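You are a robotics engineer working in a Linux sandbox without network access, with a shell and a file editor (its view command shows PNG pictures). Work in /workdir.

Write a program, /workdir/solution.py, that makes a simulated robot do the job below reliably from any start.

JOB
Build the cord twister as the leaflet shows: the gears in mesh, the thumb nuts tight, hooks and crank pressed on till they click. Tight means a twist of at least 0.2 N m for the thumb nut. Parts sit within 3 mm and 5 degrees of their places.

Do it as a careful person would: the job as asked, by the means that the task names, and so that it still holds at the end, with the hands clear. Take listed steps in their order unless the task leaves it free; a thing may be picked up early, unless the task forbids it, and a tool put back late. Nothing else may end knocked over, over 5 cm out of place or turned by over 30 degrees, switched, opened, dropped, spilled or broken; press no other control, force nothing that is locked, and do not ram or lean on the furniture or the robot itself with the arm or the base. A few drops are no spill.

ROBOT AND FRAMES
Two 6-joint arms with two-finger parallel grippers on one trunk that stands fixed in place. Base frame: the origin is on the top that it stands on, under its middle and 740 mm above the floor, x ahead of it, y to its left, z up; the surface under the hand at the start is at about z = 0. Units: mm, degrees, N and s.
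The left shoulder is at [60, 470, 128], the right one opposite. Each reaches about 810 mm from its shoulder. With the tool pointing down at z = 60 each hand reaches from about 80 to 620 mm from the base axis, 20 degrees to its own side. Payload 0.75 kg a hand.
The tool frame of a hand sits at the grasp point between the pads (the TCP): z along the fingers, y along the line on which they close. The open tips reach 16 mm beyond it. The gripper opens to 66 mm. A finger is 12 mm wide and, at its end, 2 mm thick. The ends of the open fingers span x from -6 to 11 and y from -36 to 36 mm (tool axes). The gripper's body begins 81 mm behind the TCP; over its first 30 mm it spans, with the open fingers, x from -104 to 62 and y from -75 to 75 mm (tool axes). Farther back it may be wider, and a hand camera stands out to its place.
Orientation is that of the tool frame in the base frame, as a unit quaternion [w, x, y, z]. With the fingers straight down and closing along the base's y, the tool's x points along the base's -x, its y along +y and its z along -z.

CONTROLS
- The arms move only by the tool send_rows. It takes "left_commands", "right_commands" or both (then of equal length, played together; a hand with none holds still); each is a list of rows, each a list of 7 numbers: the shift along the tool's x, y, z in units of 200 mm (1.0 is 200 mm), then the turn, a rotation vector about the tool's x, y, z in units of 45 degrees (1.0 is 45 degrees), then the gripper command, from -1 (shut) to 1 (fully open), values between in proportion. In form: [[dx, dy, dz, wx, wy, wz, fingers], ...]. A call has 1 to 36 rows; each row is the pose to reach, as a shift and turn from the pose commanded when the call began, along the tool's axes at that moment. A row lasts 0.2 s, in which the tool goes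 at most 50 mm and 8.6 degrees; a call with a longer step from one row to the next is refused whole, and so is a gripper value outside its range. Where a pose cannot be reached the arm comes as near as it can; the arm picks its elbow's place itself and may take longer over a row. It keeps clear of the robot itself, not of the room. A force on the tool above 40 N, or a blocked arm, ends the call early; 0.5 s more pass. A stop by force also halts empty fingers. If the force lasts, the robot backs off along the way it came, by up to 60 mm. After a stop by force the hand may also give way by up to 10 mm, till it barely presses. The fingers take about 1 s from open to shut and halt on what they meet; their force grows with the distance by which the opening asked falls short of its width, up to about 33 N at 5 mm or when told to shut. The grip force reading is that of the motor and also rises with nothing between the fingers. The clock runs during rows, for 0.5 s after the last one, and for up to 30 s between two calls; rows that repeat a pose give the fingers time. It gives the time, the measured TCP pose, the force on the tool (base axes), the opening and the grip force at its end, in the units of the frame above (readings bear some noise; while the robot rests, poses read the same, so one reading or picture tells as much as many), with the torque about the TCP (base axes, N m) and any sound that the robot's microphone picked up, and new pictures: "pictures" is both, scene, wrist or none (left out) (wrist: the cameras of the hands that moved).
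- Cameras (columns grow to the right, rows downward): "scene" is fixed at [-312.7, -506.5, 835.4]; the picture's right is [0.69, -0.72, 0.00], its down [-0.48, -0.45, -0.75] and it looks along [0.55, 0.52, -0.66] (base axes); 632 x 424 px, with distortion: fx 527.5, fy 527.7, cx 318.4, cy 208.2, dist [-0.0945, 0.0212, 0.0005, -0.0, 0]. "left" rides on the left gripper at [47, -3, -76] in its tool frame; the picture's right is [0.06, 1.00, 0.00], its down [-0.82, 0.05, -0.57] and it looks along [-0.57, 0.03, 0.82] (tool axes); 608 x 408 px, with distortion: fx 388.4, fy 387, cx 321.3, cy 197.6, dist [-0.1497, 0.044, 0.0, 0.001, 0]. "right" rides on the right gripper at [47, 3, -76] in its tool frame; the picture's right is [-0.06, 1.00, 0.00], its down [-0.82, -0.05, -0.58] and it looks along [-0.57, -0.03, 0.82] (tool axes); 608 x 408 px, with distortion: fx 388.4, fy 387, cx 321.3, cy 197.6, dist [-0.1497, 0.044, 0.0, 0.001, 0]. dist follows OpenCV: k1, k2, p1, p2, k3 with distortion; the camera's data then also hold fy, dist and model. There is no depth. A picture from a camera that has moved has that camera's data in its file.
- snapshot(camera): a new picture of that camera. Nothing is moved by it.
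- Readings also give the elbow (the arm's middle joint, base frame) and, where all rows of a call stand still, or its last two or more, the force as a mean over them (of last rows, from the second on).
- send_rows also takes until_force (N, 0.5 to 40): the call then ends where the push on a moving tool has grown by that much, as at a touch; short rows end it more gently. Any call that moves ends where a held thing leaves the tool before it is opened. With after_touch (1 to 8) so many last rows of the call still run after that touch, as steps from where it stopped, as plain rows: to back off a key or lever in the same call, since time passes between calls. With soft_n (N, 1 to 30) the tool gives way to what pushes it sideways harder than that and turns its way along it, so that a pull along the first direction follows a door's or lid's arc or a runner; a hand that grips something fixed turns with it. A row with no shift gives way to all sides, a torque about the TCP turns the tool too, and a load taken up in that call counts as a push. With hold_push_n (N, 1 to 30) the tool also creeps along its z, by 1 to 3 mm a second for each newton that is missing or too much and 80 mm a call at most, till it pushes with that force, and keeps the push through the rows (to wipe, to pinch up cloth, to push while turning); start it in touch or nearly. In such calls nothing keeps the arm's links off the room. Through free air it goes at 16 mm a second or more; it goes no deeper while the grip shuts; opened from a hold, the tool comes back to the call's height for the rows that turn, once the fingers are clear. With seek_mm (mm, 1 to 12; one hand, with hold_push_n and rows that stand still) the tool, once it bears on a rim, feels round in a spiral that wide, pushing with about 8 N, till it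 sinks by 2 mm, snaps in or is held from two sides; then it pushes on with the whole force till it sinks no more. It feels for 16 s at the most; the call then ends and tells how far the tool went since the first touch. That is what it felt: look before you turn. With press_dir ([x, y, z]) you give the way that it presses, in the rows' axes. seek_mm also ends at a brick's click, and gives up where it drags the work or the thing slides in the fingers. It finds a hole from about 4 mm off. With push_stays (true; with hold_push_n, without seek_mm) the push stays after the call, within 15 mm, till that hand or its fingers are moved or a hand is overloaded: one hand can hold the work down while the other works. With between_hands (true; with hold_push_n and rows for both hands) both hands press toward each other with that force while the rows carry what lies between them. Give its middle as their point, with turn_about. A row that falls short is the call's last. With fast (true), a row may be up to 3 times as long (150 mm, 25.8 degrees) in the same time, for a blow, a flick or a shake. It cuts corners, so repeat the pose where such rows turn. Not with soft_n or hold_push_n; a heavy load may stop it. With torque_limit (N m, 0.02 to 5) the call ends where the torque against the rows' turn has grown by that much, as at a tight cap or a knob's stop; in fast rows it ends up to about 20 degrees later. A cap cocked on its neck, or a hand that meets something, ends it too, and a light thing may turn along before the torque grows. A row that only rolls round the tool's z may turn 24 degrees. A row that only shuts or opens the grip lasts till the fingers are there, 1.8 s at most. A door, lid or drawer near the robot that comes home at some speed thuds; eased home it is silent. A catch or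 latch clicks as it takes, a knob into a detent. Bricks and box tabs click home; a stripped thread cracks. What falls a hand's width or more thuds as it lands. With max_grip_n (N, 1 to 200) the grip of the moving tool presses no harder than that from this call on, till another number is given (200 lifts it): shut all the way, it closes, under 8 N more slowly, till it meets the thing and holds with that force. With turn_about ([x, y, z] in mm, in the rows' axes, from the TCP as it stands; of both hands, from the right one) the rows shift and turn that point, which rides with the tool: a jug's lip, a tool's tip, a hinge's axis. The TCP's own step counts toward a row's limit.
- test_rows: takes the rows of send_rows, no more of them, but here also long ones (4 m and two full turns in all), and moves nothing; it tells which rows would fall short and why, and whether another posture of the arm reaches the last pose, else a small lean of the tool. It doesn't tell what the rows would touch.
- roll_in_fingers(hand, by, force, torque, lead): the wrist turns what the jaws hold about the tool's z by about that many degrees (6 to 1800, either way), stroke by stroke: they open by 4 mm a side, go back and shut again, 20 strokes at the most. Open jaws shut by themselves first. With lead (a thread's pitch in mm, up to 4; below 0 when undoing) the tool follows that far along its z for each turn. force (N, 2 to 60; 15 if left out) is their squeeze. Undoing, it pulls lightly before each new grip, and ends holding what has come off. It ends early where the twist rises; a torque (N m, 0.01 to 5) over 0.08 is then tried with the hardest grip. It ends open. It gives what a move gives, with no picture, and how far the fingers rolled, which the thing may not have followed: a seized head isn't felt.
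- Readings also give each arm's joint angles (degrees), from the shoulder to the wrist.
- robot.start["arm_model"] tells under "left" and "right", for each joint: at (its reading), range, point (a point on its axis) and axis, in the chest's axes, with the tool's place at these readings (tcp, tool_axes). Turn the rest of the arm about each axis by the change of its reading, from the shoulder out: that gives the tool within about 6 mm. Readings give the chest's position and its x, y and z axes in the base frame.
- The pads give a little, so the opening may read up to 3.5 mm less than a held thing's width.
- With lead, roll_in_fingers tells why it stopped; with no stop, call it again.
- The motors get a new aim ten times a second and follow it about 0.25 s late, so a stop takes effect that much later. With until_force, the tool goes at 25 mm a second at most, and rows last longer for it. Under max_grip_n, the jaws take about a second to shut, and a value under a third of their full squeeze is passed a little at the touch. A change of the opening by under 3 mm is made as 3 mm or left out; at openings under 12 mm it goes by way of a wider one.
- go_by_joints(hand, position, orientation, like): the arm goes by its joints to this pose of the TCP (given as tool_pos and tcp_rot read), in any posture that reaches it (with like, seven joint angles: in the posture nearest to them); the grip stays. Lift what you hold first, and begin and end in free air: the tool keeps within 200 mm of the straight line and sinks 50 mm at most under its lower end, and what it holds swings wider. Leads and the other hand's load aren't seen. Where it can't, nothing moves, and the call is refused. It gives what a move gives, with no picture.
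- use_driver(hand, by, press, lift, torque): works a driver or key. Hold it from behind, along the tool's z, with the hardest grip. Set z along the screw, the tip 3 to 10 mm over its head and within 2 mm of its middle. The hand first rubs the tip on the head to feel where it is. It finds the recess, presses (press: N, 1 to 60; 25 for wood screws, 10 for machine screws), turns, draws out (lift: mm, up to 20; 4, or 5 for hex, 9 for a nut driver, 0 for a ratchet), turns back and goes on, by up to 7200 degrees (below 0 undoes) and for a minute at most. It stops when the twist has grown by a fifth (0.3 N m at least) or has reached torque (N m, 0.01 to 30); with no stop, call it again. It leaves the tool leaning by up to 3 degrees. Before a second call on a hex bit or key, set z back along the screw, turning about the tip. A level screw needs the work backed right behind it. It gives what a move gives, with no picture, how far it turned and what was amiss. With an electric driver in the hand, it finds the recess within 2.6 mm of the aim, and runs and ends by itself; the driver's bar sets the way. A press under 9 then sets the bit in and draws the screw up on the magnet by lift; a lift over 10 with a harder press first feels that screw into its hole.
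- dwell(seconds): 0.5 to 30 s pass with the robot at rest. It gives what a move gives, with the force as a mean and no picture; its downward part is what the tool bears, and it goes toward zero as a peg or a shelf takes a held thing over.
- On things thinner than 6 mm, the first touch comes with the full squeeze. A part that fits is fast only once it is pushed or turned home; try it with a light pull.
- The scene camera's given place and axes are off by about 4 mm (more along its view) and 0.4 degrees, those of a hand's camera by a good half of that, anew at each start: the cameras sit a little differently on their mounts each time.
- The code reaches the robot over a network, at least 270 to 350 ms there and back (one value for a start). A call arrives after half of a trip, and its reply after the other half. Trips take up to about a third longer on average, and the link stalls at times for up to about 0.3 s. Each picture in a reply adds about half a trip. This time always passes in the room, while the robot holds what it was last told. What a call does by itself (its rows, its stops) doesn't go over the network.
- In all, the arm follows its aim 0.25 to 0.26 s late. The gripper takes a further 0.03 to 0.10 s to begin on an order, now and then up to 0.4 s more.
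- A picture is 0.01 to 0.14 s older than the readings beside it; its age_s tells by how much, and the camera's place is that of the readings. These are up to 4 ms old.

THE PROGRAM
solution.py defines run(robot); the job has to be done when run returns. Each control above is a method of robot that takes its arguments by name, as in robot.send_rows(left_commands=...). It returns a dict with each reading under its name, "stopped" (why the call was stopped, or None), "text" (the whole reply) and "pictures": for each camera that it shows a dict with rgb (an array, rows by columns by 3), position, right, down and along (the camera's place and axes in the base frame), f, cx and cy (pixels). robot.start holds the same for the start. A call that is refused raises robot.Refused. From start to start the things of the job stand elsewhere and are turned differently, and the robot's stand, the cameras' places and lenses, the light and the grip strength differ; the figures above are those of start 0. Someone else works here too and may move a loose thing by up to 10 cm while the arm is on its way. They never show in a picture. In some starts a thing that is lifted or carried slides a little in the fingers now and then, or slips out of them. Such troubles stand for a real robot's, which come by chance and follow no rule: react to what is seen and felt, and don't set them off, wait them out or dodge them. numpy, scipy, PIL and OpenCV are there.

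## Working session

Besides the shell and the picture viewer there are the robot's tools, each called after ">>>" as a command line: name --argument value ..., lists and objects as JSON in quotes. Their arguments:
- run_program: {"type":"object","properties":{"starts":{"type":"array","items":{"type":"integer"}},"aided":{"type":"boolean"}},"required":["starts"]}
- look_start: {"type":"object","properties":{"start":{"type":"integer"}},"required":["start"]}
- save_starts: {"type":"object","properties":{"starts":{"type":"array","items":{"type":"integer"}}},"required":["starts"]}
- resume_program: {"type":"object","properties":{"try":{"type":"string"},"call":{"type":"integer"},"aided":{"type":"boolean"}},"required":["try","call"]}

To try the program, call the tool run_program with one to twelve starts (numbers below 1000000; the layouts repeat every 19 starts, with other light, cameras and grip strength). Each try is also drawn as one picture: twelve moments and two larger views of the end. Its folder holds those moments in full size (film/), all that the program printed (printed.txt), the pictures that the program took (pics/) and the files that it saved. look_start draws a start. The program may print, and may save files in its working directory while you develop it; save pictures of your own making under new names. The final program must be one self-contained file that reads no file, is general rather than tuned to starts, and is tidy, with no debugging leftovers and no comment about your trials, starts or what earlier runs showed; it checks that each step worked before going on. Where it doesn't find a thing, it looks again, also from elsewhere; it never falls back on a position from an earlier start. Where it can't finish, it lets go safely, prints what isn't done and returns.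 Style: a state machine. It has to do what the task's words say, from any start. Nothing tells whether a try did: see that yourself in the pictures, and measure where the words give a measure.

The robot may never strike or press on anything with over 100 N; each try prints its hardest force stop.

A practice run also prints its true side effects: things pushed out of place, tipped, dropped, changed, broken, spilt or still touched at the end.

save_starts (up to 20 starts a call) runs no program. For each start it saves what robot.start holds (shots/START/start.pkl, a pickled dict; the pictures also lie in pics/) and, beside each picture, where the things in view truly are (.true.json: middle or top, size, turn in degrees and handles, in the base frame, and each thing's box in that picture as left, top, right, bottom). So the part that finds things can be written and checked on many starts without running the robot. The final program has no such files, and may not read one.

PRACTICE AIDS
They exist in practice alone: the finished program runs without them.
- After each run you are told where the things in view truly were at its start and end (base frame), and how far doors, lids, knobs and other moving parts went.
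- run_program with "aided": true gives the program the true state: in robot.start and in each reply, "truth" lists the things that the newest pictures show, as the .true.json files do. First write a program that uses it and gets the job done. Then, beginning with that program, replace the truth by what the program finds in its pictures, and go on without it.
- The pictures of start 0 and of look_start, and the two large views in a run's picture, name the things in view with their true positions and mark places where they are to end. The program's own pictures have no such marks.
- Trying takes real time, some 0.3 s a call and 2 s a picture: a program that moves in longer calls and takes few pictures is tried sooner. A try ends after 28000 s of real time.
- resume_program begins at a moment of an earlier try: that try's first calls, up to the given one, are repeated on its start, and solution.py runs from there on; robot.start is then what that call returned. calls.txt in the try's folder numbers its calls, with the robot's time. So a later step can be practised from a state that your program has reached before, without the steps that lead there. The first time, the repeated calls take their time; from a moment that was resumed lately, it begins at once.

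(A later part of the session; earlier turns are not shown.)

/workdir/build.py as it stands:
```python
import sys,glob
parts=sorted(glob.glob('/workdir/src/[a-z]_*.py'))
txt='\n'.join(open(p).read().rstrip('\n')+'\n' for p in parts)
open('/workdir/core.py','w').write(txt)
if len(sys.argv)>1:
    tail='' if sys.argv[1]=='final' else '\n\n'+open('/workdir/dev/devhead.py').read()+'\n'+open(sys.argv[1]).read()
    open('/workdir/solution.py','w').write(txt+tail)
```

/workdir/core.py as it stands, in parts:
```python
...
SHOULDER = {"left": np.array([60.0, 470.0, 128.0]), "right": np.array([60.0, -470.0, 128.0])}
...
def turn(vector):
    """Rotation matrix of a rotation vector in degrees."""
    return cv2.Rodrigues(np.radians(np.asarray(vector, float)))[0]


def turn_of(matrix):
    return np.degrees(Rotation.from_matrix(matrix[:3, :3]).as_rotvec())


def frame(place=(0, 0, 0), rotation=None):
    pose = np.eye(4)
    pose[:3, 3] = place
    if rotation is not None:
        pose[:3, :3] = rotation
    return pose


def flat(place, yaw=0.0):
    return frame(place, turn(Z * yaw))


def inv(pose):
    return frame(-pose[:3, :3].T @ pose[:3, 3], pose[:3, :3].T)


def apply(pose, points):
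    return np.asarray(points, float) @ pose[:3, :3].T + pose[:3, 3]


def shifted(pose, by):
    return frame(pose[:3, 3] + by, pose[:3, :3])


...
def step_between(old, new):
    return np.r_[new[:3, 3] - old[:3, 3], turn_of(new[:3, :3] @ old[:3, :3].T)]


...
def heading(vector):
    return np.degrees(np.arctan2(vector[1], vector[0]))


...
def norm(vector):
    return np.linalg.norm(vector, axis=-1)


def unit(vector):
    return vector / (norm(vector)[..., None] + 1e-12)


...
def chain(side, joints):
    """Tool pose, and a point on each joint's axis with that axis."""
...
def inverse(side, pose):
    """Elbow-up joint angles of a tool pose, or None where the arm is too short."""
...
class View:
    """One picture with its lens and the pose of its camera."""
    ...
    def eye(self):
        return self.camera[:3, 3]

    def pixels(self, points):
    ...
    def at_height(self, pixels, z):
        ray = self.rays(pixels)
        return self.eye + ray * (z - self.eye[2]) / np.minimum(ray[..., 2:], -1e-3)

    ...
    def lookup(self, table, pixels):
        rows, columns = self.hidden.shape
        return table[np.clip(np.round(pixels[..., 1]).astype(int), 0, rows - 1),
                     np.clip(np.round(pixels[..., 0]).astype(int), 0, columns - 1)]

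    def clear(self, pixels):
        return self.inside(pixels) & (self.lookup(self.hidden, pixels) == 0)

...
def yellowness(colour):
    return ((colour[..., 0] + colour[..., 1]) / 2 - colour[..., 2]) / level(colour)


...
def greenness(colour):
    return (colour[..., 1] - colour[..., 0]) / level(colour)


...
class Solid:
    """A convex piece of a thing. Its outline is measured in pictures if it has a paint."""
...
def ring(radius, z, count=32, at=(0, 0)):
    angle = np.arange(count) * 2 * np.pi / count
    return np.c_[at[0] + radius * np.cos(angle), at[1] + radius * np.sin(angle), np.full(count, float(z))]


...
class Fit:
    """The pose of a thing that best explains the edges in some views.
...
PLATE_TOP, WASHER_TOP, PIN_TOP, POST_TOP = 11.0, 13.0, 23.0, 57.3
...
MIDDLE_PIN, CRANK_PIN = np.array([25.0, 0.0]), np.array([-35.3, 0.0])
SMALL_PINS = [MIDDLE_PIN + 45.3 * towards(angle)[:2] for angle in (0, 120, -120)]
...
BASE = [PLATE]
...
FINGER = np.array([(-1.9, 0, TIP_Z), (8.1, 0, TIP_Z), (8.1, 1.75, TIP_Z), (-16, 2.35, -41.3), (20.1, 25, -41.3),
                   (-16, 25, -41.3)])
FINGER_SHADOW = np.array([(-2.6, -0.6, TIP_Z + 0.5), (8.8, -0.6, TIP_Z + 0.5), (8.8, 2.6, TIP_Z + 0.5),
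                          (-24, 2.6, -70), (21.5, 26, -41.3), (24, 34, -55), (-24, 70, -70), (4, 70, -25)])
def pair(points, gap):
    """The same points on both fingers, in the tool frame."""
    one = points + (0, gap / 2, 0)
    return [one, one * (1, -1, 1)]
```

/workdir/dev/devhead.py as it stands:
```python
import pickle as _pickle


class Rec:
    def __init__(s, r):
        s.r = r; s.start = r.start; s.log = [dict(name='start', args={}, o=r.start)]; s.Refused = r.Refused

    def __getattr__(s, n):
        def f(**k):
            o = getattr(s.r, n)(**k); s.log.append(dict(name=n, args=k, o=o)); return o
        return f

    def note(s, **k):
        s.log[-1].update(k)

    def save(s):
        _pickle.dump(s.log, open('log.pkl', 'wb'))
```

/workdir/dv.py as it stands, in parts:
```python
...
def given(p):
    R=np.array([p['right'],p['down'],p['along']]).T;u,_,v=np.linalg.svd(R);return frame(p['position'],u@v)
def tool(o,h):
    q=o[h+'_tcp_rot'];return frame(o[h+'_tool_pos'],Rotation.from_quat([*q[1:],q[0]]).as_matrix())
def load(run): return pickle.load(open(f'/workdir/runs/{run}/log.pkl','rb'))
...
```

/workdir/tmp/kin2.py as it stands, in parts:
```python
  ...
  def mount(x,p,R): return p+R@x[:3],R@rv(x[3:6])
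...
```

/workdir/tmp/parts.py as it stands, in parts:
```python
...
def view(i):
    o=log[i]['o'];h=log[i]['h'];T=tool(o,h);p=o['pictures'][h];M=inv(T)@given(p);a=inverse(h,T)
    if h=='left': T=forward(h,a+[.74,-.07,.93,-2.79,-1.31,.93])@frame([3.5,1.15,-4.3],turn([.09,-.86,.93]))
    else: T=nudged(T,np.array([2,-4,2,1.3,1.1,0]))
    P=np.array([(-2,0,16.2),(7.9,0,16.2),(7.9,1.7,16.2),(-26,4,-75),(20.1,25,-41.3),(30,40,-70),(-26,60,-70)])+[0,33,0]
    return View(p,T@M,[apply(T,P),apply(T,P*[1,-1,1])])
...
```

View /workdir/tmp/a.png

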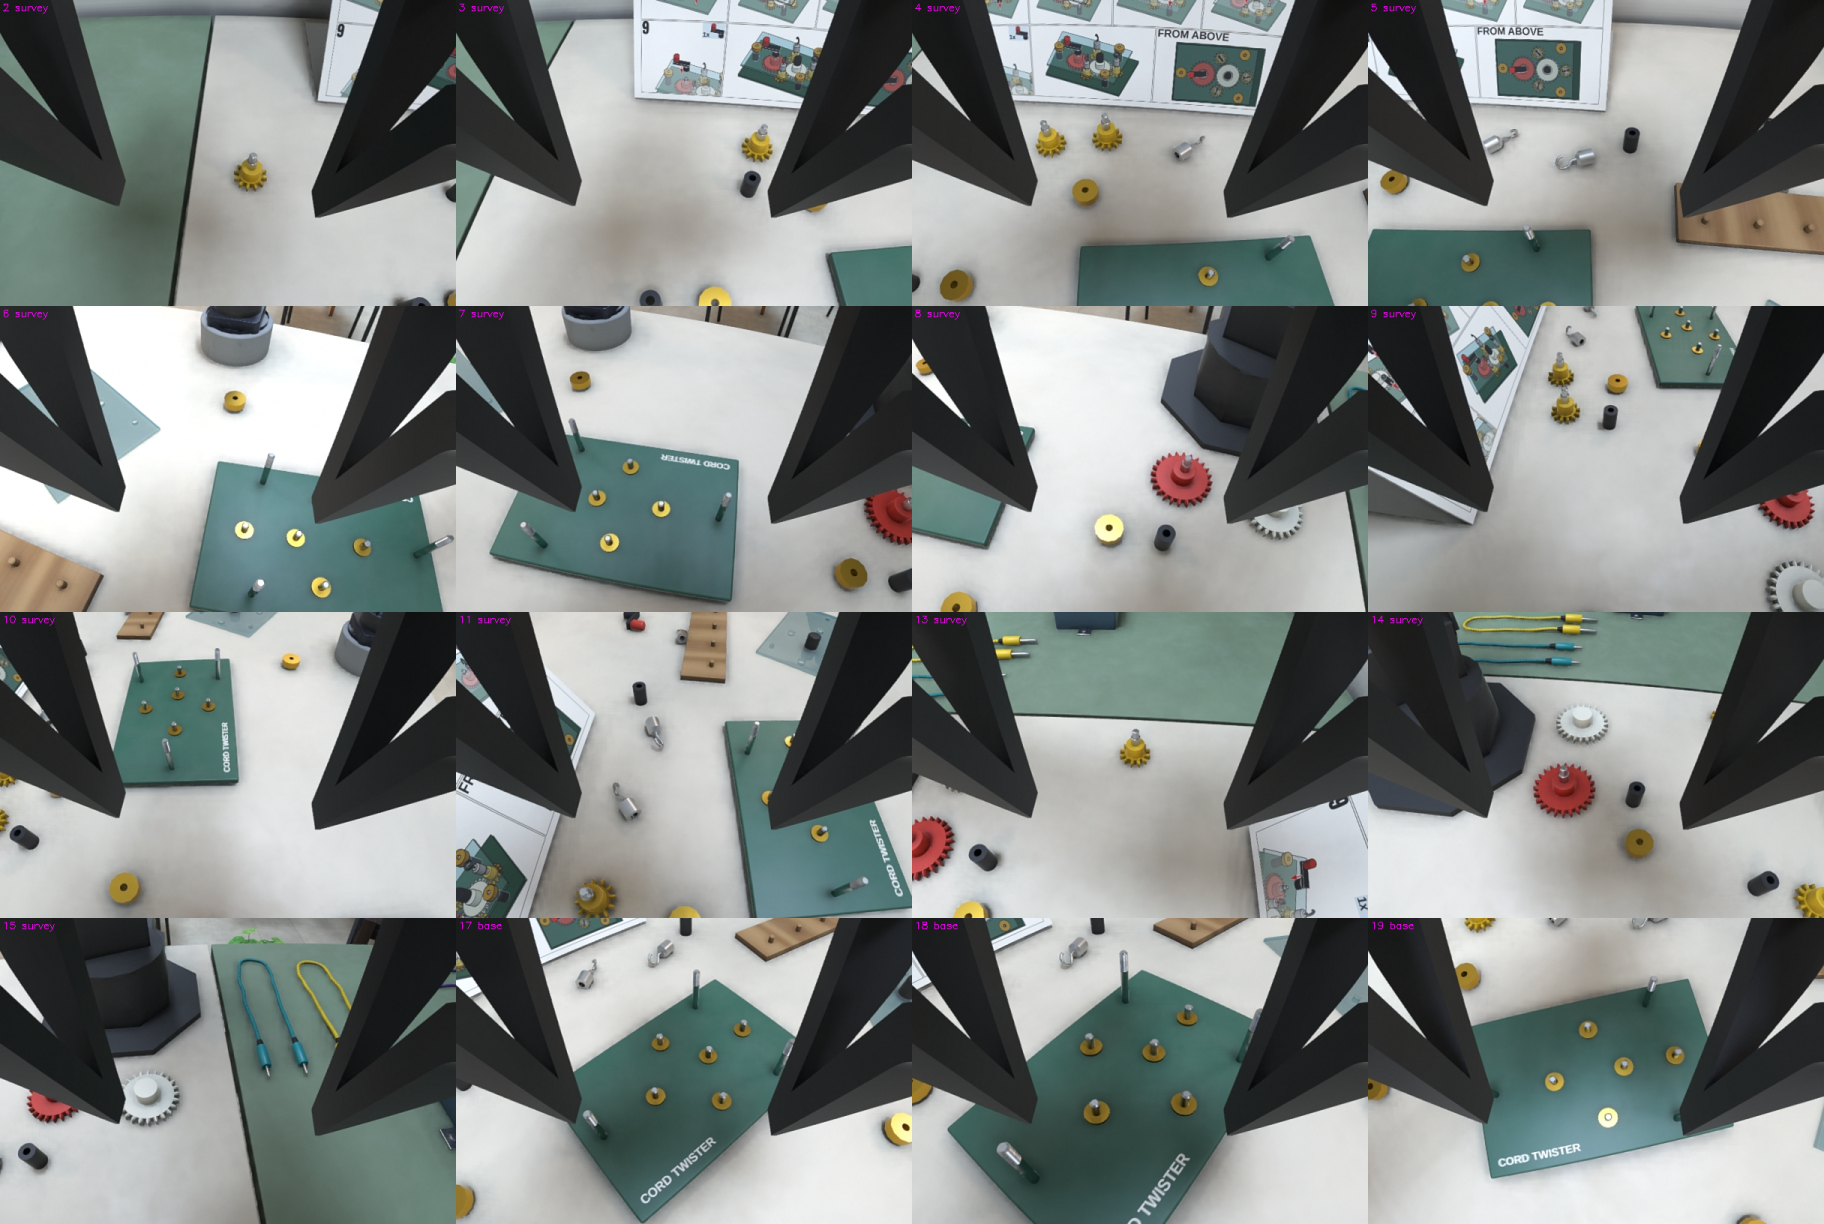

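View /workdir/tmp/b.png

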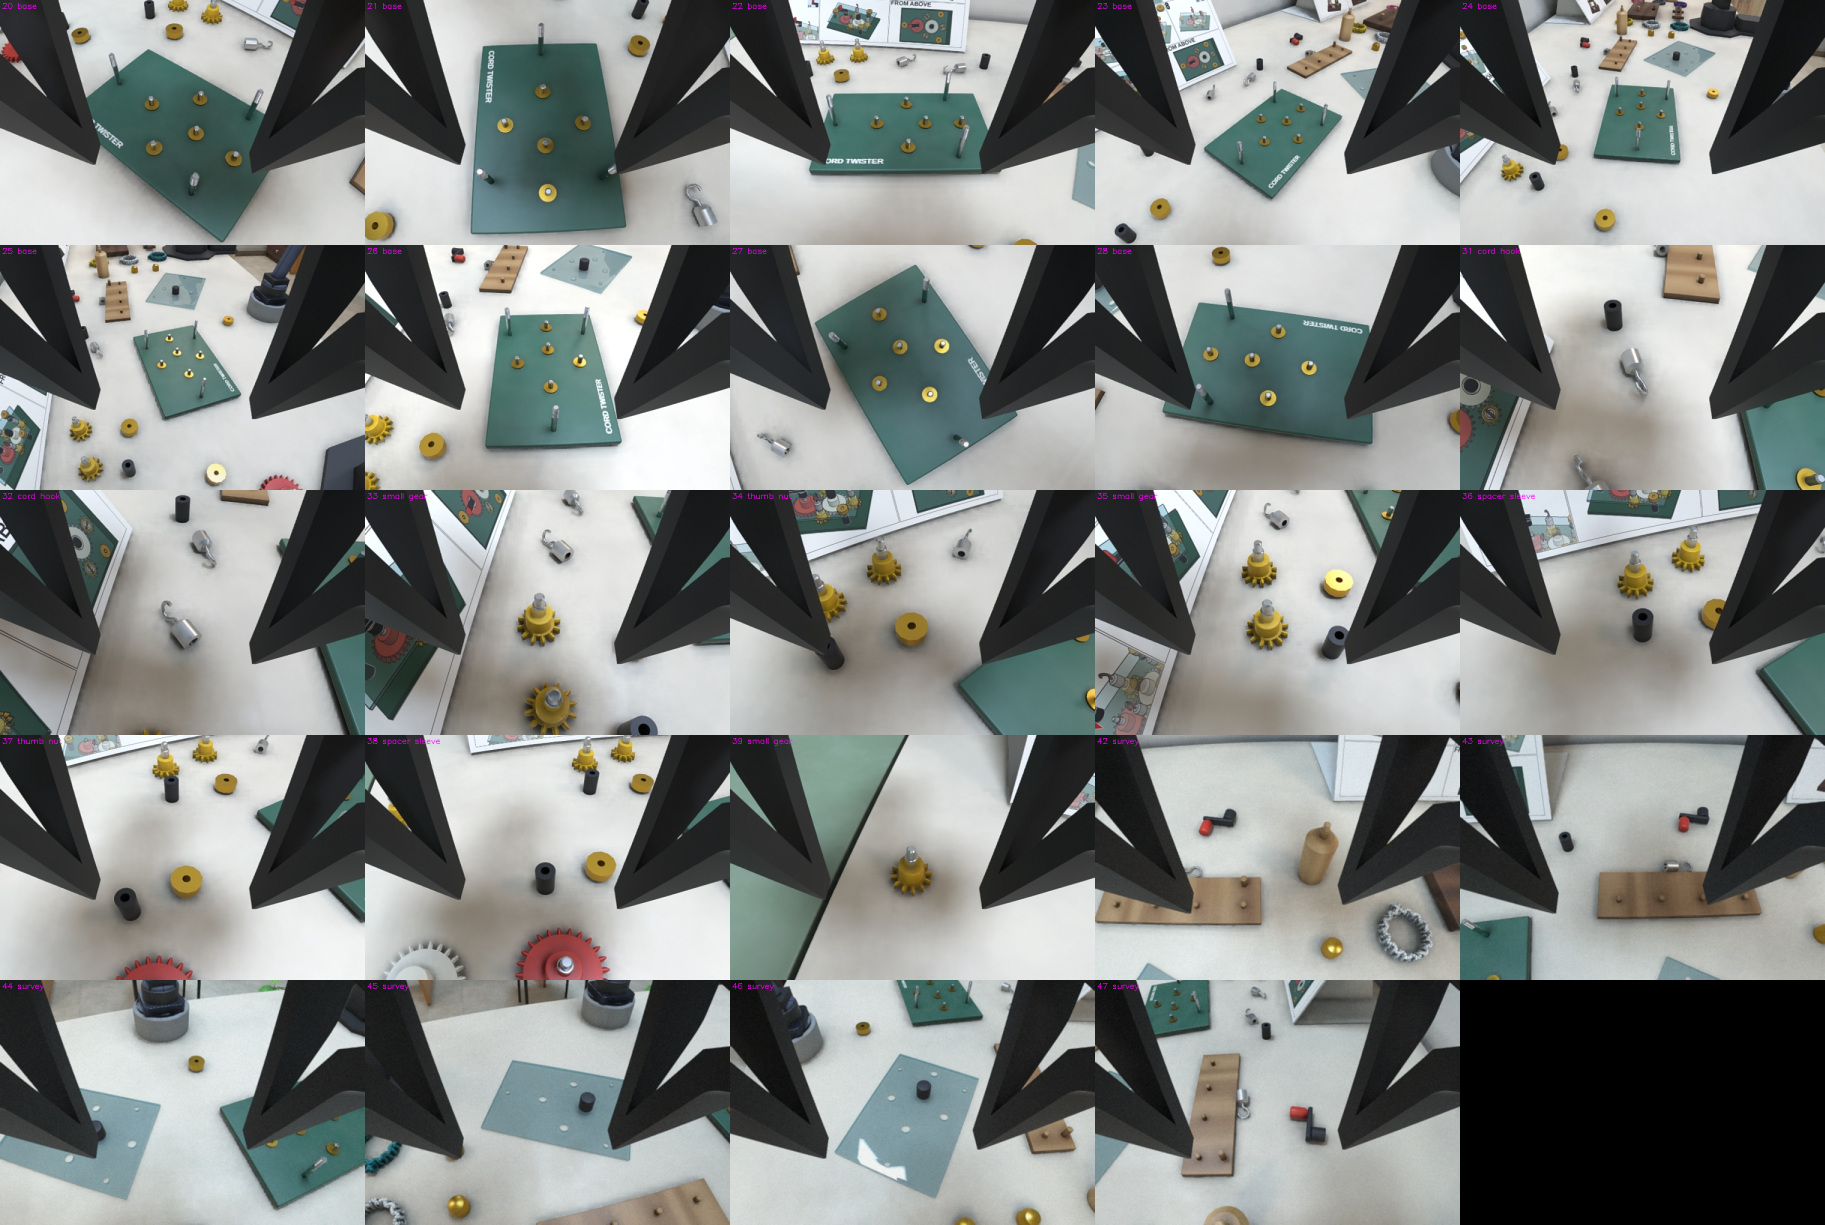

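```bash
cd /workdir && cat > tmp/cal.py <<'E'
import sys; sys.path.insert(0,'/workdir')
from dv import *
import itertools
PINS=np.array([MIDDLE_PIN,CRANK_PIN,*SMALL_PINS])
def find_base(view):
    yellow=(yellowness(view.image)>0.25)&(greenness(view.image)<0.02)&(view.hidden==0)
    n,labels,stats,cent=cv2.connectedComponentsWithStats(cv2.morphologyEx(np.uint8(yellow),cv2.MORPH_CLOSE,np.ones((3,3))))
    green=np.float32((greenness(view.image)>0.08))
    spots=[]
    for k in range(1,n):
        if stats[k,4]<25: continue
        p=view.at_height(stats[k,:2]+stats[k,2:4]/2-.5,WASHER_TOP);px=view.pixels(p+ring(14,0,16))
        if view.lookup(green,px).mean()>0.6: spots.append(p[:2])
    spots=np.array(spots);grid=np.array([(x,y,PLATE_TOP) for x in np.linspace(-95,95,9) for y in np.linspace(-60,60,7)])
    H=[]
    for i,j in itertools.combinations(range(len(spots)),2):
        for a,b in itertools.permutations(range(5),2):
            s,m=spots[j]-spots[i],PINS[b]-PINS[a]
            if abs(norm(s)/norm(m)-1)>.18: continue
            P=flat((0,0,0),heading(s)-heading(m));P[:2,3]=(spots[i]+spots[j])/2-P[:2,:2]@(PINS[a]+PINS[b])/2
            d=norm(apply(P,np.c_[PINS,np.zeros(5)])[:,None,:2]-spots).min(0)
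            px=view.pixels(apply(P,grid));ok=view.clear(px)
            H.append((np.maximum(0,1-d/12).sum()+4*view.lookup(green,px)[ok].mean(),P))
    H.sort(key=lambda h:-h[0])
    fits=[Fit([view],BASE,P,(15,15,20,5,5,5),(24,16,10,6,3,2)) for _,P in H[:3]]
    return max(fits,key=lambda f:f.support) if fits else None
def fingers(pic,T,gap):
    M=inv(T)@given(pic);v=View(pic,M)
    f=Fit([v],[Solid(c,'finger') for c in pair(FINGER,gap)],np.eye(4),(3,3,3,.25,.25,.25),(16,10,6,3,2))
    return M,inv(f.pose)@M,f
if __name__=='__main__':
  D=[]
  for st in (3,9,10,14,18):
    L=load(f'006_start{st}');mount={}
    for h in ('left','right'):
        o=L[0]['o'];M,Mt,f=fingers(o['pictures'][h],tool(o,h),o[h+'_finger_gap']);mount[h]=Mt;print(st,h,f.step,f.support)
    tb=[t for e in L for t in e['o'].get('truth',[]) if t['name']=='twister base'][0]
    for i,e in enumerate(L):
        if not e.get('tag') or not e['o'].get('pictures'): continue
        h=e['h'];o=e['o'];T=tool(o,h);v=View(o['pictures'][h],T@mount[h],[apply(T,c) for c in pair(FINGER_SHADOW,66)])
        t=time.time();f=find_base(v)
        if f is None: continue
        print(i,h,'sup %.2f n %d'%(f.support,f.count),step_between(flat((*tb['centre'][:2],0),tb['yaw']),f.pose),np.sqrt(np.diag(f.doubt)),'%.2f'%(time.time()-t))
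        if f.support>.6: D.append(dict(st=st,h=h,i=i,T=T,rel=inv(T)@f.pose,ev=f.evidence,tb=tb,q=o[h+'_joint angles'],n=f.count,aim=e['aim']))
  pickle.dump(D,open('tmp/cal.pkl','wb'))
E
python3 build.py; python3 tmp/cal.py > tmp/cal.txt; head -64 tmp/cal.txt; grep -c sup tmp/cal.txt; awk '/sup/{if($4<0.6)print}' tmp/cal.txt
```

```text
3 left [-0.88 -1.07 -3.51 -0.01 -0.12  0.18] 0.8057553956834532
3 right [-0.58  0.4   1.41 -0.09  0.08 -0.1 ] 0.7957317073170732
4 left sup 0.52 n 57 [ 291.78  -75.15    9.33  -26.73    3.41 -115.4 ] [4.43 0.6  3.43 0.56 0.42 0.62] 0.08
5 left sup 0.93 n 80 [-2.9   3.89  0.56  0.22  1.65 -0.41] [0.14 0.35 1.11 0.65 0.42 0.18] 0.10
6 left sup 0.94 n 178 [-3.71  4.66  2.76 -0.11  2.18 -0.62] [0.08 0.22 0.3  0.23 0.17 0.1 ] 0.12
7 left sup 0.89 n 223 [-7.48  2.29  2.67 -0.36  1.36 -0.24] [0.09 0.16 0.21 0.2  0.22 0.11] 0.12
9 left sup 0.79 n 116 [-10.31 -12.34  10.21  -0.24   0.96   0.07] [2.55 1.25 1.6  0.47 0.44 0.25] 0.11
10 left sup 0.93 n 217 [-10.77  -3.91   0.42   0.67   2.04  -0.34] [0.53 0.11 0.56 0.24 0.16 0.11] 0.12
11 left sup 0.86 n 143 [-8.51  1.52  4.31 -1.61  0.72  0.34] [0.16 0.26 0.37 0.28 0.28 0.13] 0.10
17 left sup 0.96 n 223 [-6.22  2.95 -1.46 -0.28  2.07 -0.08] [0.08 0.12 0.26 0.17 0.13 0.08] 0.10
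18 left sup 0.89 n 175 [-3.41  4.32 -1.4  -0.06  1.85  0.25] [0.1  0.12 0.19 0.13 0.09 0.08] 0.13
19 left sup 0.96 n 143 [-5.98 -0.28  2.32 -0.97  1.86 -0.14] [0.21 0.12 0.25 0.36 0.21 0.08] 0.13
20 left sup 0.93 n 220 [-3.21  4.03 -1.17 -0.01  1.84 -0.06] [0.1  0.13 0.26 0.17 0.12 0.07] 0.14
21 left sup 0.93 n 270 [-2.07  3.18  0.49 -0.31  1.5  -0.07] [0.08 0.06 0.17 0.16 0.1  0.05] 0.14
22 left sup 0.86 n 224 [-3.4   8.12 -5.16  0.88  1.5   0.06] [0.14 0.34 0.35 0.15 0.12 0.13] 0.12
23 left sup 0.97 n 248 [-11.15   3.56  -7.05   0.36   1.95  -0.61] [0.39 0.28 0.55 0.21 0.16 0.1 ] 0.12
24 left sup 0.95 n 216 [ -8.35 -13.42   9.08  -0.49   0.87  -0.82] [0.7  0.14 0.57 0.25 0.15 0.14] 0.14
25 left sup 0.94 n 208 [-8.47 -2.6  11.96 -1.5   1.23 -0.93] [0.62 0.34 0.7  0.28 0.18 0.14] 0.12
26 left sup 0.85 n 285 [-7.44 -0.68  2.29 -0.56  1.89 -0.21] [0.18 0.07 0.22 0.19 0.11 0.07] 0.15
27 left sup 0.98 n 262 [-7.51  6.3  -0.01  0.34  2.48  0.27] [0.09 0.07 0.18 0.16 0.17 0.05] 0.12
28 left sup 0.94 n 225 [-6.    4.08  1.29 -0.26  1.65 -0.08] [0.12 0.12 0.24 0.18 0.15 0.08] 0.12
44 right sup 0.80 n 111 [-1.58  0.83 -0.1  -0.4  -2.84  1.99] [0.61 0.21 2.52 0.42 1.55 0.16] 0.09
46 right sup 0.91 n 117 [-7.5   3.67 -2.99  0.83 -1.    2.38] [1.81 0.73 1.39 0.42 0.64 0.34] 0.09
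47 right sup 0.91 n 107 [ -5.82 -13.89  -4.11  -0.28  -0.81   1.96] [2.26 0.47 1.28 0.47 0.3  0.21] 0.10
48 right sup 0.97 n 347 [-1.58  3.44 -1.77 -0.37 -0.8   1.99] [0.18 0.1  0.28 0.15 0.12 0.06] 0.13
49 right sup 0.91 n 294 [-2.27  5.57 -1.24 -0.25 -1.34  2.24] [0.34 0.18 0.34 0.16 0.11 0.08] 0.14
50 right sup 0.95 n 279 [-1.84  5.38  1.34  0.04 -0.89  2.02] [0.41 0.32 0.53 0.2  0.15 0.11] 0.13
51 right sup 0.92 n 216 [-3.5  -1.39 -2.68 -0.01 -1.15  2.17] [0.61 0.15 0.54 0.25 0.14 0.12] 0.11
52 right sup 0.96 n 251 [-1.61  8.14  3.34  0.06 -1.13  1.83] [0.36 0.57 0.67 0.21 0.2  0.16] 0.13
53 right sup 0.98 n 295 [-0.18  7.54  2.17  0.13 -0.96  1.91] [0.14 0.35 0.43 0.17 0.17 0.13] 0.13
54 right sup 0.92 n 318 [-3.14  5.37 -0.4  -0.13 -1.15  2.36] [0.28 0.14 0.23 0.12 0.08 0.07] 0.13
55 right sup 0.85 n 241 [-1.31 -2.56 -3.01 -0.63 -1.24  2.  ] [0.48 0.14 0.41 0.2  0.13 0.1 ] 0.12
57 right sup 0.87 n 90 [-7.75  2.01 -0.89  0.45 -0.85  2.42] [1.23 1.22 2.3  0.42 1.1  0.5 ] 0.09
59 right sup 0.09 n 13 [304.55  16.23   1.65  -1.29  -5.62 -39.82] [5.05 2.1  3.03 0.99 2.19 1.55] 0.07
9 left [ 1.47 -1.62 -0.48 -0.23  0.    0.2 ] 0.7953795379537953
9 right [-2.91 -0.38  1.25  0.06 -0.24 -0.11] 0.7794561933534743
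4 left sup 0.96 n 183 [-6.42  2.89  0.54 -0.06  1.49 -1.66] [0.1  0.13 0.3  0.24 0.17 0.09] 0.10
5 left sup 0.91 n 96 [-0.62  5.26  0.74  0.73  1.82 -2.  ] [0.19 0.36 0.79 0.52 0.25 0.23] 0.10
6 left sup 0.97 n 187 [-2.12  5.1   1.44  0.09  1.74 -2.1 ] [0.09 0.19 0.4  0.31 0.15 0.1 ] 0.11
7 left sup 0.93 n 209 [-6.91  3.05  1.6  -0.39  1.95 -1.76] [0.1  0.14 0.21 0.17 0.2  0.11] 0.12
9 left sup 0.96 n 167 [-8.48  3.37 15.11 -2.01  1.05 -1.82] [1.08 0.26 0.68 0.28 0.16 0.16] 0.12
10 left sup 0.96 n 222 [-12.07  -2.43  -1.5   -0.42   1.59  -1.9 ] [0.53 0.18 0.63 0.2  0.2  0.09] 0.12
11 left sup 0.76 n 118 [-7.17  2.44  3.52 -0.75  1.17 -1.24] [0.38 0.19 0.45 0.36 0.24 0.15] 0.11
17 left sup 0.96 n 210 [-6.19  1.59 -1.42 -0.12  1.65 -1.76] [0.1  0.13 0.28 0.2  0.15 0.08] 0.12
18 left sup 0.91 n 199 [-3.4   3.59 -1.06  0.15  1.34 -1.42] [0.11 0.13 0.22 0.14 0.11 0.09] 0.12
19 left sup 0.95 n 163 [-5.07 -1.02  1.73 -0.89  1.63 -1.69] [0.15 0.08 0.26 0.26 0.16 0.06] 0.11
20 left sup 0.94 n 216 [-1.65  3.61 -1.04  0.48  1.53 -1.72] [0.11 0.1  0.28 0.17 0.15 0.07] 0.13
21 left sup 0.95 n 293 [-1.11  4.38  0.22  0.24  1.26 -1.77] [0.08 0.06 0.17 0.15 0.1  0.05] 0.14
22 left sup 0.89 n 227 [-2.8   6.89 -4.53  1.25  0.49 -1.41] [0.14 0.36 0.39 0.16 0.12 0.11] 0.12
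23 left sup 0.97 n 263 [-11.58   1.07  -5.55   0.53   1.37  -2.05] [0.33 0.35 0.56 0.19 0.17 0.12] 0.12
24 left sup 0.95 n 215 [-9.84 -6.77 10.01 -1.92  0.39 -2.2 ] [0.64 0.16 0.54 0.25 0.15 0.11] 0.13
25 left sup 0.92 n 209 [-9.56  0.43 12.78 -1.35  0.96 -2.42] [0.58 0.22 0.61 0.28 0.16 0.13] 0.11
26 left sup 0.90 n 323 [-8.13 -0.45  1.88 -0.35  1.53 -1.7 ] [0.17 0.07 0.2  0.17 0.1  0.06] 0.14
27 left sup 0.96 n 250 [-7.44  6.51 -0.2   0.5   2.32 -1.24] [0.09 0.07 0.17 0.18 0.15 0.05] 0.12
28 left sup 0.96 n 203 [-5.71  6.    0.99 -0.05  1.76 -1.34] [0.12 0.13 0.23 0.21 0.17 0.1 ] 0.14
33 left sup 0.94 n 102 [-7.23 -0.96  4.48 -0.32  1.59 -1.63] [1.41 0.57 1.69 0.41 0.53 0.17] 0.09
35 left sup 0.78 n 119 [-7.74 -2.81 -6.54  0.83  0.45 -1.1 ] [1.34 1.02 0.99 0.34 0.43 0.34] 0.11
43 right sup 0.30 n 31 [ 313.8  -240.39   -3.22   -3.38   16.53  -68.45] [10.12  1.19  7.24  1.15  0.8   0.84] 0.06
44 right sup 0.41 n 71 [ 303.99 -281.81   -0.22  -11.67   10.97  -91.4 ] [2.21 0.63 1.71 0.53 0.19 0.61] 0.07
45 right sup 0.84 n 74 [13.41 10.84 -8.38 -1.52 -3.02 -1.03] [0.82 0.62 2.84 0.49 1.29 0.36] 0.09
47 right sup 0.93 n 75 [17.41  1.74  8.6   0.37 -3.12 -0.98] [2.2  0.62 1.87 0.47 1.39 0.52] 0.10
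48 right sup 0.96 n 116 [ 19.36  -9.38 -16.69  -1.35  -2.8   -1.35] [1.87 0.86 1.42 0.41 0.67 0.42] 0.11
49 right sup 0.96 n 292 [ 8.73 11.91  5.35  0.95 -3.   -1.42] [0.2  0.08 0.26 0.16 0.11 0.06] 0.13
50 right sup 0.96 n 273 [ 5.99 10.76  8.06  1.4  -2.85 -0.75] [0.31 0.11 0.27 0.15 0.1  0.08] 0.13
172
4 left sup 0.52 n 57 [ 291.78  -75.15    9.33  -26.73    3.41 -115.4 ] [4.43 0.6  3.43 0.56 0.42 0.62] 0.08
59 right sup 0.09 n 13 [304.55  16.23   1.65  -1.29  -5.62 -39.82] [5.05 2.1  3.03 0.99 2.19 1.55] 0.07
43 right sup 0.30 n 31 [ 313.8  -240.39   -3.22   -3.38   16.53  -68.45] [10.12  1.19  7.24  1.15  0.8   0.84] 0.06
44 right sup 0.41 n 71 [ 303.99 -281.81   -0.22  -11.67   10.97  -91.4 ] [2.21 0.63 1.71 0.53 0.19 0.61] 0.07
14 left sup 0.41 n 46 [-237.16  615.08   -2.65   -0.08   15.59  101.37] [7.77 1.05 4.69 0.63 0.53 0.86] 0.09
15 left sup 0.29 n 47 [-188.53  613.62   15.96   -3.43   -2.13   -7.98] [13.74  1.09  8.29  2.48  1.59  0.41] 0.06
60 right sup 0.23 n 11 [ 293.4  -146.03   -1.59   -3.72    0.57   79.54] [3.1  3.02 4.2  1.21 1.81 1.33] 0.07
46 right sup 0.42 n 83 [ 206.61 -214.93    3.23    8.19    6.88   87.13] [0.45 2.18 1.83 0.3  0.37 0.41] 0.10
50 right sup 0.11 n 22 [ 196.96 -149.59  -13.4    -9.01   -1.45 -124.94] [4.91 1.96 3.17 0.79 0.45 0.5 ] 0.06
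56 right sup 0.06 n 19 [ 213.73 -138.7    -9.25   -2.85    0.6    53.33] [4.76 1.82 2.81 1.11 1.36 0.76] 0.07
```

```bash
cd /workdir && cat > tmp/cal2.py <<'E'
import sys; sys.path.insert(0,'/workdir')
from dv import *
from scipy.optimize import least_squares
D=pickle.load(open('tmp/cal.pkl','rb'))
def grav(h,a):
    T,P,A=chain(h,a);w=P[3];e=P[2]
    com=[(SHOULDER[h]+e)/2,(e+w)/2,w+T[:3,:3]@[-15,0,80]];m=[.8,.7,.7];tau=np.zeros(6)
    for j in range(1,6):
        for k in range(3):
            if k>=min(j-1,2): tau[j]+=A[j]@np.cross(com[k]-P[j],[0,0,-9.81*m[k]])/1000
    return tau
for d in D:
    d['a']=inverse(d['h'],d['T']);d['g']=grav(d['h'],d['a']);d['ch']=chain(d['h'],d['a'])
    C=np.linalg.inv(d['ev']+np.eye(6)*1e-3)+np.diag([.15,.15,.15,.04,.04,.04])**2
    d['W']=np.linalg.cholesky(np.linalg.inv(C)).T
blocks={'off':(6,2.),'mount':(6,[.5,.5,.7,.3,.3,.3]),'sag':(5,1.),'gain':(6,1.),'base':(5,[3,3,3,.5,.5]),'len':(3,2.),'sin':(12,1.),'axes':(10,.5),'back':(6,.3)}
def model(d,p):
    h=d['h'];a=d['a'].copy()
    if 'off' in p: a+=p['off']
    if 'sag' in p: a[1:]+=p['sag']*d['g'][1:]
    if 'gain' in p: a+=p['gain']*np.radians(d['a']-[-50 if h=='left' else 50,10,90,0,90,0])
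    if 'sin' in p: a+=p['sin'][:6]*np.sin(np.radians(d['a']))+p['sin'][6:]*np.cos(np.radians(d['a']))
    if 'back' in p: a+=p['back']*np.clip((inverse(h,d['aim'])-d['a']-[0,-.7,0,0,0,0])/[.3,.5,.5,.1,.2,.3],-1,1)
    T,P,A=chain(h,a)
    if 'len' in p: T=shifted(T,p['len'][0]*unit(P[2]-P[1])+p['len'][1]*A[3]+p['len'][2]*A[5])
    if 'axes' in p:
        for j in range(5,0,-1):
            u=unit(np.cross(A[j],A[j-1]) if j!=2 else P[2]-P[1]);v=np.cross(A[j],u)
            R=turn(u*p['axes'][2*j-2]+(v*p['axes'][2*j-1] if j==2 else 0));T=frame(P[j]+R@(T[:3,3]-P[j]),R@T[:3,:3])
    if 'mount' in p: T=T@frame(p['mount'][:3],turn(p['mount'][3:]))
    if 'base' in p: R=turn([*p['base'][3:],0]);T=frame(SHOULDER[h]+p['base'][:3]+R@(T[:3,3]-SHOULDER[h]),R@T[:3,:3])
    return T
def fit(ds,names,show=False):
    pri=np.concatenate([np.ones(blocks[n][0])*blocks[n][1] for n in names]+[[.3,.3,.3]])
    def split(x):
        p={};k=0
        for n in names: p[n]=x[k:k+blocks[n][0]];k+=blocks[n][0]
        return p
    tb=ds[0]['tb']
    def errs(x):
        p=split(x);B=flat((tb['centre'][0]+x[-3],tb['centre'][1]+x[-2],0),tb['yaw']+x[-1]);o=[]
        for d in ds:
            E=inv(B)@model(d,p)@d['rel'];o.append(np.r_[E[:3,3],turn_of(E)])
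        return np.array(o)
    def res(x): return np.r_[np.concatenate([d['W']@e for d,e in zip(ds,errs(x))]),x/pri]
    r=least_squares(res,np.zeros(len(pri)),loss='soft_l1',f_scale=2,max_nfev=12);e=errs(r.x);good=np.array([d['n']>140 for d in ds])
    print(ds[0]['st'],ds[0]['h'],'+'.join(names),'chi %.2f'%np.sqrt((r.fun[:-len(pri)]**2).mean()),'rms',np.sqrt((e[good]**2).mean(0)))
    if show:
        for k,v in split(r.x).items(): print('      ',k,v)
    return e
if __name__=='__main__':
  for st in (3,9,14):
    ds=[d for d in D if d['st']==st and d['h']=='left']
    fit(ds,['off','mount'],1);fit(ds,['off','mount','sag'],1)
    for n in ('gain','base','len','sin','axes','back'): fit(ds,['off','mount','sag',n],st==3)
E
python3 tmp/cal2.py
```

```text
3 left off+mount chi 3.77 rms [1.31 0.56 0.95 0.31 0.49 0.18]
       off [-1.14  0.38 -0.4   1.67 -0.79 -1.41]
       mount [ 0.25 -0.08  0.02 -0.08 -0.08 -0.03]
3 left off+mount+sag chi 4.26 rms [1.46 0.56 1.03 0.31 0.5  0.18]
       off [-0.98  0.12 -0.07  1.57 -0.66 -0.65]
       mount [ 0.    0.01  0.06 -0.12  0.04 -0.63]
       sag [ 0.03 -0.09  0.25  0.    0.  ]
3 left off+mount+sag+gain chi 3.85 rms [1.36 0.58 0.94 0.3  0.5  0.19]
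       off [-1.05  0.03 -0.13  1.66 -0.69 -0.7 ]
       mount [ 0.01  0.06  0.11 -0.06 -0.03 -0.67]
       sag [ 0.05 -0.05  0.12  0.06 -0.  ]
       gain [ 0.22 -0.05  0.05  0.05 -0.01  0.  ]
3 left off+mount+sag+base chi 3.50 rms [1.27 0.6  0.95 0.32 0.51 0.18]
       off [-0.98  0.42 -0.98  1.7  -0.69 -1.4 ]
       mount [ 0.33 -0.09 -0.21 -0.1  -0.12 -0.03]
       sag [-0.02  0.11 -0.25 -0.01  0.18]
       base [-1.83  1.35 -0.62  0.1   0.18]
3 left off+mount+sag+len chi 4.24 rms [1.46 0.55 1.01 0.31 0.5  0.18]
       off [-0.98  0.11 -0.07  1.57 -0.65 -0.65]
       mount [ 0.    0.01  0.05 -0.12  0.04 -0.63]
       sag [ 0.03 -0.09  0.25  0.    0.  ]
       len [-0.07  0.04  0.05]
3 left off+mount+sag+sin chi 3.51 rms [1.29 0.59 0.94 0.3  0.49 0.19]
       off [-0.87 -0.2  -0.64  1.3  -0.18 -1.09]
       mount [-0.03  0.09  0.54 -0.06 -0.13 -0.29]
       sag [ 0.06  0.25  0.72 -0.09 -0.01]
       sin [ 0.29  0.02 -0.4   0.36 -0.55 -0.04 -0.01  0.13 -0.14  0.39 -0.12  0.01]
3 left off+mount+sag+axes chi 3.74 rms [1.3  0.58 1.01 0.32 0.47 0.18]
       off [-1.31  0.24 -0.78  1.84 -0.77 -1.3 ]
       mount [ 0.22 -0.05  0.38 -0.09 -0.11 -0.08]
       sag [0.01 0.14 0.28 0.12 0.25]
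       axes [-0.19  0.    0.09 -0.09  0.09 -0.   -0.07 -0.    0.06 -0.  ]
3 left off+mount+sag+back chi 3.80 rms [1.34 0.48 0.82 0.31 0.51 0.18]
       off [-1.1   0.05 -0.13  1.69 -0.84 -0.74]
       mount [ 0.13 -0.01  0.09 -0.1  -0.03 -0.67]
       sag [ 0.03 -0.02  0.28  0.06  0.  ]
       back [ 0.02 -0.   -0.01  0.02 -0.04 -0.03]
9 left off+mount chi 3.27 rms [1.77 0.62 1.53 0.26 0.21 0.1 ]
       off [-0.97 -0.01 -0.1   1.36 -0.94 -1.95]
       mount [ 0.22  0.22  0.9   0.11  0.03 -0.04]
9 left off+mount+sag chi 3.32 rms [1.69 0.57 1.48 0.2  0.2  0.1 ]
       off [-0.94 -0.19 -0.05  1.33 -0.97 -1.02]
       mount [ 0.06  0.09  0.16  0.07  0.12 -0.97]
       sag [ 0.03  0.03  0.28 -0.06 -0.  ]
9 left off+mount+sag+gain chi 3.19 rms [1.54 0.53 1.38 0.22 0.19 0.11]
9 left off+mount+sag+base chi 3.19 rms [1.77 0.57 1.33 0.21 0.17 0.1 ]
9 left off+mount+sag+len chi 3.28 rms [1.69 0.58 1.43 0.21 0.19 0.1 ]
9 left off+mount+sag+sin chi 3.23 rms [1.44 0.52 1.28 0.22 0.18 0.12]
9 left off+mount+sag+axes chi 2.97 rms [1.57 0.5  1.39 0.22 0.18 0.11]
9 left off+mount+sag+back chi 3.29 rms [1.66 0.58 1.51 0.21 0.2  0.1 ]
14 left off+mount chi 2.96 rms [0.24 0.89 0.44 0.54 0.15 0.1 ]
       off [ 0.28  0.03 -0.08 -0.36  0.75 -2.56]
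       mount [ 0.57 -0.18  0.45 -0.07 -0.19 -0.21]
14 left off+mount+sag chi 2.96 rms [0.22 0.9  0.38 0.54 0.14 0.1 ]
       off [ 0.26 -0.   -0.34 -0.33  0.69 -3.37]
       mount [ 0.55 -0.15  0.13 -0.05 -0.16  0.58]
       sag [ 0.01  0.09 -0.29  0.07 -0.1 ]
14 left off+mount+sag+gain chi 2.85 rms [0.2  0.82 0.36 0.54 0.14 0.08]
14 left off+mount+sag+base chi 2.94 rms [0.23 0.82 0.41 0.55 0.14 0.1 ]
14 left off+mount+sag+len chi 2.95 rms [0.23 0.9  0.35 0.54 0.14 0.1 ]
14 left off+mount+sag+sin chi 2.83 rms [0.19 0.78 0.34 0.53 0.14 0.1 ]
14 left off+mount+sag+axes chi 2.94 rms [0.22 0.89 0.41 0.54 0.14 0.1 ]
14 left off+mount+sag+back chi 2.93 rms [0.21 0.89 0.38 0.54 0.14 0.1 ]
```

```bash
cd /workdir && python3 - <<'E'
import re
s=open('tmp/cal2.py').read()
s=s.replace("r=least_squares(res,np.zeros(len(pri)),loss='soft_l1',f_scale=2,max_nfev=12)","r=least_squares(res,np.zeros(len(pri)),method='lm',x_scale=pri)")
s=s[:s.index("if __name__")]+'''if __name__=='__main__':
  for st in (3,14):
    ds=[d for d in D if d['st']==st and d['h']=='left']
    e=fit(ds,['off','mount','sag'],1)
    for d,x in zip(ds,e):
        Rb=turn(Z*d['tb']['yaw']);print(d['i'],d['n'],d['a'].round(),'dist %.0f'%norm(d['rel'][:3,3]),Rb@x[:3],Rb@x[3:],'tool',d['T'][:3,:3].T@Rb@x[3:],'chi %.1f'%norm(d['W']@x))
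'''
open('tmp/cal2.py','w').write(s)
E
python3 tmp/cal2.py
```

```text
3 left off+mount+sag chi 3.36 rms [1.28 0.56 0.74 0.36 0.53 0.17]
       off [-1.18  0.27 -0.94  1.77 -0.79 -1.47]
       mount [ 0.36  0.05  1.3  -0.03 -0.18 -0.03]
       sag [-0.01  0.19  0.5   0.15  0.47]
5 80 [-60.  28.  58.   0.  95. -60.] dist 211 [ 0.54 -0.47 -1.45] [ 0.22 -0.54  0.18] tool [-0.22 -0.54 -0.19] chi 2.9
6 178 [-57.  29.  58.   0.  95. 113.] dist 206 [0.15 0.21 0.08] [-0.05  0.25 -0.04] tool [-0.01 -0.25  0.04] chi 2.3
7 223 [-45.   6.  91.   0.  84. 124.] dist 198 [-0.06  0.62 -0.46] [ 0.12 -0.48  0.  ] tool [ 0.03  0.5  -0.02] chi 5.3
9 116 [ 4.  1. 97.  0. 83. 95.] dist 438 [-3.2  -6.15 -3.66] [1.45 0.06 0.3 ] tool [ 0.08  1.45 -0.33] chi 13.7
10 217 [-40. -33. 127.   0.  86.  49.] dist 293 [ 0.33 -1.14  0.27] [1.25 0.14 0.01] tool [ 0.14  1.25 -0.02] chi 16.0
11 143 [-36.  11.  84.   0.  86.  55.] dist 239 [-0.9   0.76 -1.79] [-0.91 -1.18  0.62] tool [-1.17 -0.92 -0.62] chi 13.7
17 223 [-61.  -4. 110.  -2.  80. -21.] dist 176 [0.29 0.27 0.08] [-0.3  -0.15 -0.07] tool [ 0.13 -0.31  0.09] chi 3.8
18 175 [-59.  -1. 116.   0.  65.  -9.] dist 117 [ 0.08  0.35 -0.26] [-0.24 -0.16 -0.05] tool [ 0.03 -0.29  0.05] chi 3.7
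19 143 [-53.  15.  85. -17. 100. -42.] dist 172 [-0.19  0.64  0.33] [-0.06 -0.52  0.09] tool [ 0.01 -0.52 -0.11] chi 3.8
20 220 [ -67.   12.   90.   -5.   78. -106.] dist 171 [-0.09  0.24 -0.01] [-0.03 -0.19  0.1 ] tool [ 0.15 -0.13 -0.09] chi 2.2
21 270 [ -58.   10.   93.   -8.   66. -145.] dist 160 [ 0.35 -0.47  0.11] [-0.05 -0.13  0.05] tool [ 0.14  0.05 -0.02] chi 3.8
22 224 [-85.  -2. 108.  10.  75. -89.] dist 213 [-0.66 -0.05 -0.18] [-0.2  -0.33 -0.09] tool [ 0.21 -0.33  0.05] chi 5.0
23 248 [-70. -42. 126.   4.  87. -20.] dist 315 [ 0.28  0.58 -0.39] [-0.18  0.08 -0.03] tool [ 0.18 -0.08 -0.  ] chi 4.3
24 216 [ -1. -34. 120. -14.  93.  83.] dist 369 [-0.17 -2.68 -0.66] [ 1.16  0.25 -0.06] tool [ 0.15  1.17 -0.  ] chi 16.3
25 208 [-10.  -7.  94. -10.  97.  98.] dist 360 [1.36 4.02 1.98] [ 0.06  0.21 -0.2 ] tool [ 0.25 -0.    0.16] chi 11.3
26 285 [-39. -14. 117.  -4.  75.  52.] dist 216 [ 0.15  0.21 -0.18] [ 0.06  0.12 -0.09] tool [0.13 0.06 0.08] chi 2.3
27 262 [-63.  13.  88.  20.  95.  55.] dist 175 [0.05 0.11 0.25] [-0.28  0.09 -0.02] tool [-0.06 -0.29 -0.  ] chi 2.5
28 225 [-52.  12.  89.   9.  76. 116.] dist 170 [-0.57 -0.58 -0.65] [-0.32 -0.21 -0.11] tool [-0.36  0.15  0.05] chi 6.3
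14 left off+mount+sag chi 2.89 rms [0.26 0.88 0.42 0.55 0.15 0.1 ]
       off [ 0.3  -0.06 -0.43 -0.35  0.64 -2.73]
       mount [ 0.94 -0.15  0.01 -0.02 -0.24 -0.06]
       sag [ 0.02  0.15 -0.16  0.04 -0.18]
4 202 [-48.   1.  97.   0.  83. -48.] dist 209 [0.15 0.45 0.25] [ 0.2   0.04 -0.12] tool [-0.2   0.04  0.12] chi 3.5
5 276 [-61.  28.  58.  -0.  95. -60.] dist 210 [ 0.04  0.12 -0.28] [-0.06 -0.04 -0.05] tool [ 0.06 -0.05  0.05] chi 1.5
7 168 [-46.   6.  92.   0.  84. 125.] dist 197 [0.13 0.25 0.03] [ 0.24  0.2  -0.15] tool [ 0.27 -0.15  0.15] chi 2.6
9 219 [ 4.  1. 97.  0. 83. 95.] dist 414 [0.87 1.96 0.69] [-1.18  0.1   0.19] tool [ 0.08 -1.19 -0.17] chi 12.3
10 126 [-40. -33. 127.   0.  86.  50.] dist 338 [ 0.85 -3.68 -1.75] [ 0.75 -1.08  0.79] tool [-1.08  0.75 -0.8 ] chi 12.2
11 260 [-35.  12.  83.   0.  87.  55.] dist 214 [-0.07  0.01 -0.53] [0.04 0.16 0.16] tool [ 0.16  0.04 -0.16] chi 3.8
17 342 [-50.   6.  98.  -1.  83. -10.] dist 178 [-0.18  0.4   0.09] [ 0.04 -0.01 -0.1 ] tool [-0.05  0.01  0.09] chi 3.1
18 224 [-49.  10. 103.   0.  68.   1.] dist 120 [-0.28  0.25 -0.03] [-0.17 -0.01 -0.07] tool [ 0.11 -0.13  0.07] chi 3.0
19 269 [-45.  28.  64. -14. 110. -37.] dist 177 [0.18 0.07 0.31] [ 0.08 -0.09  0.03] tool [-0.07 -0.08 -0.07] chi 2.3
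20 214 [-57.  21.  77.  -5.  83. -96.] dist 166 [-0.04  0.    0.14] [ 0.01 -0.13 -0.07] tool [ 0.07 -0.11  0.07] chi 1.6
21 178 [ -50.   21.   77.  -10.   73. -137.] dist 157 [-0.14 -0.01 -0.26] [0.28 0.22 0.04] tool [-0.21 -0.28 -0.09] chi 2.7
22 372 [-71.   2. 103.  10.  73. -74.] dist 213 [-0.14 -0.07 -0.03] [-0.28  0.07 -0.02] tool [ 0.28  0.07 -0.02] chi 2.4
23 261 [-47. -30. 119.  -1.  82.   4.] dist 317 [-0.27 -0.19 -0.03] [-0.27 -0.   -0.05] tool [ 0.18 -0.21  0.02] chi 2.5
24 209 [ -3. -16. 107. -14.  89.  83.] dist 365 [ 0.6   0.43 -0.43] [-0.59  0.18 -0.07] tool [ 0.24 -0.57  0.03] chi 6.3
25 215 [ -9.  10.  72. -10. 101.  99.] dist 364 [0.12 0.65 0.61] [-1.05  0.21  0.1 ] tool [-0.17 -1.07 -0.05] chi 8.4
26 222 [-31.   1. 102.  -4.  76.  60.] dist 218 [-0.6  -2.61 -0.81] [ 1.27 -0.66  0.13] tool [-0.66  1.27 -0.11] chi 21.9
27 243 [-54.  23.  72.  23.  96.  66.] dist 175 [-0.07  0.33  0.42] [-0.05  0.05 -0.01] tool [ 0.01 -0.07  0.02] chi 2.6
28 266 [-45.  24.  70.   8.  82. 124.] dist 171 [0.77 0.15 0.68] [-0.02  0.05 -0.06] tool [-0.02 -0.05  0.06] chi 4.3
33 125 [-20.  10. 103.   0.  68.  69.] dist 237 [0.13 0.22 0.44] [-0.01 -0.04  0.17] tool [-0.03 -0.01 -0.17] chi 1.9
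35 125 [-16.   9. 104.   0.  68.  75.] dist 264 [0.06 0.62 0.39] [ 0.1  -0.02  0.13] tool [-0.02  0.1  -0.13] chi 1.5
```

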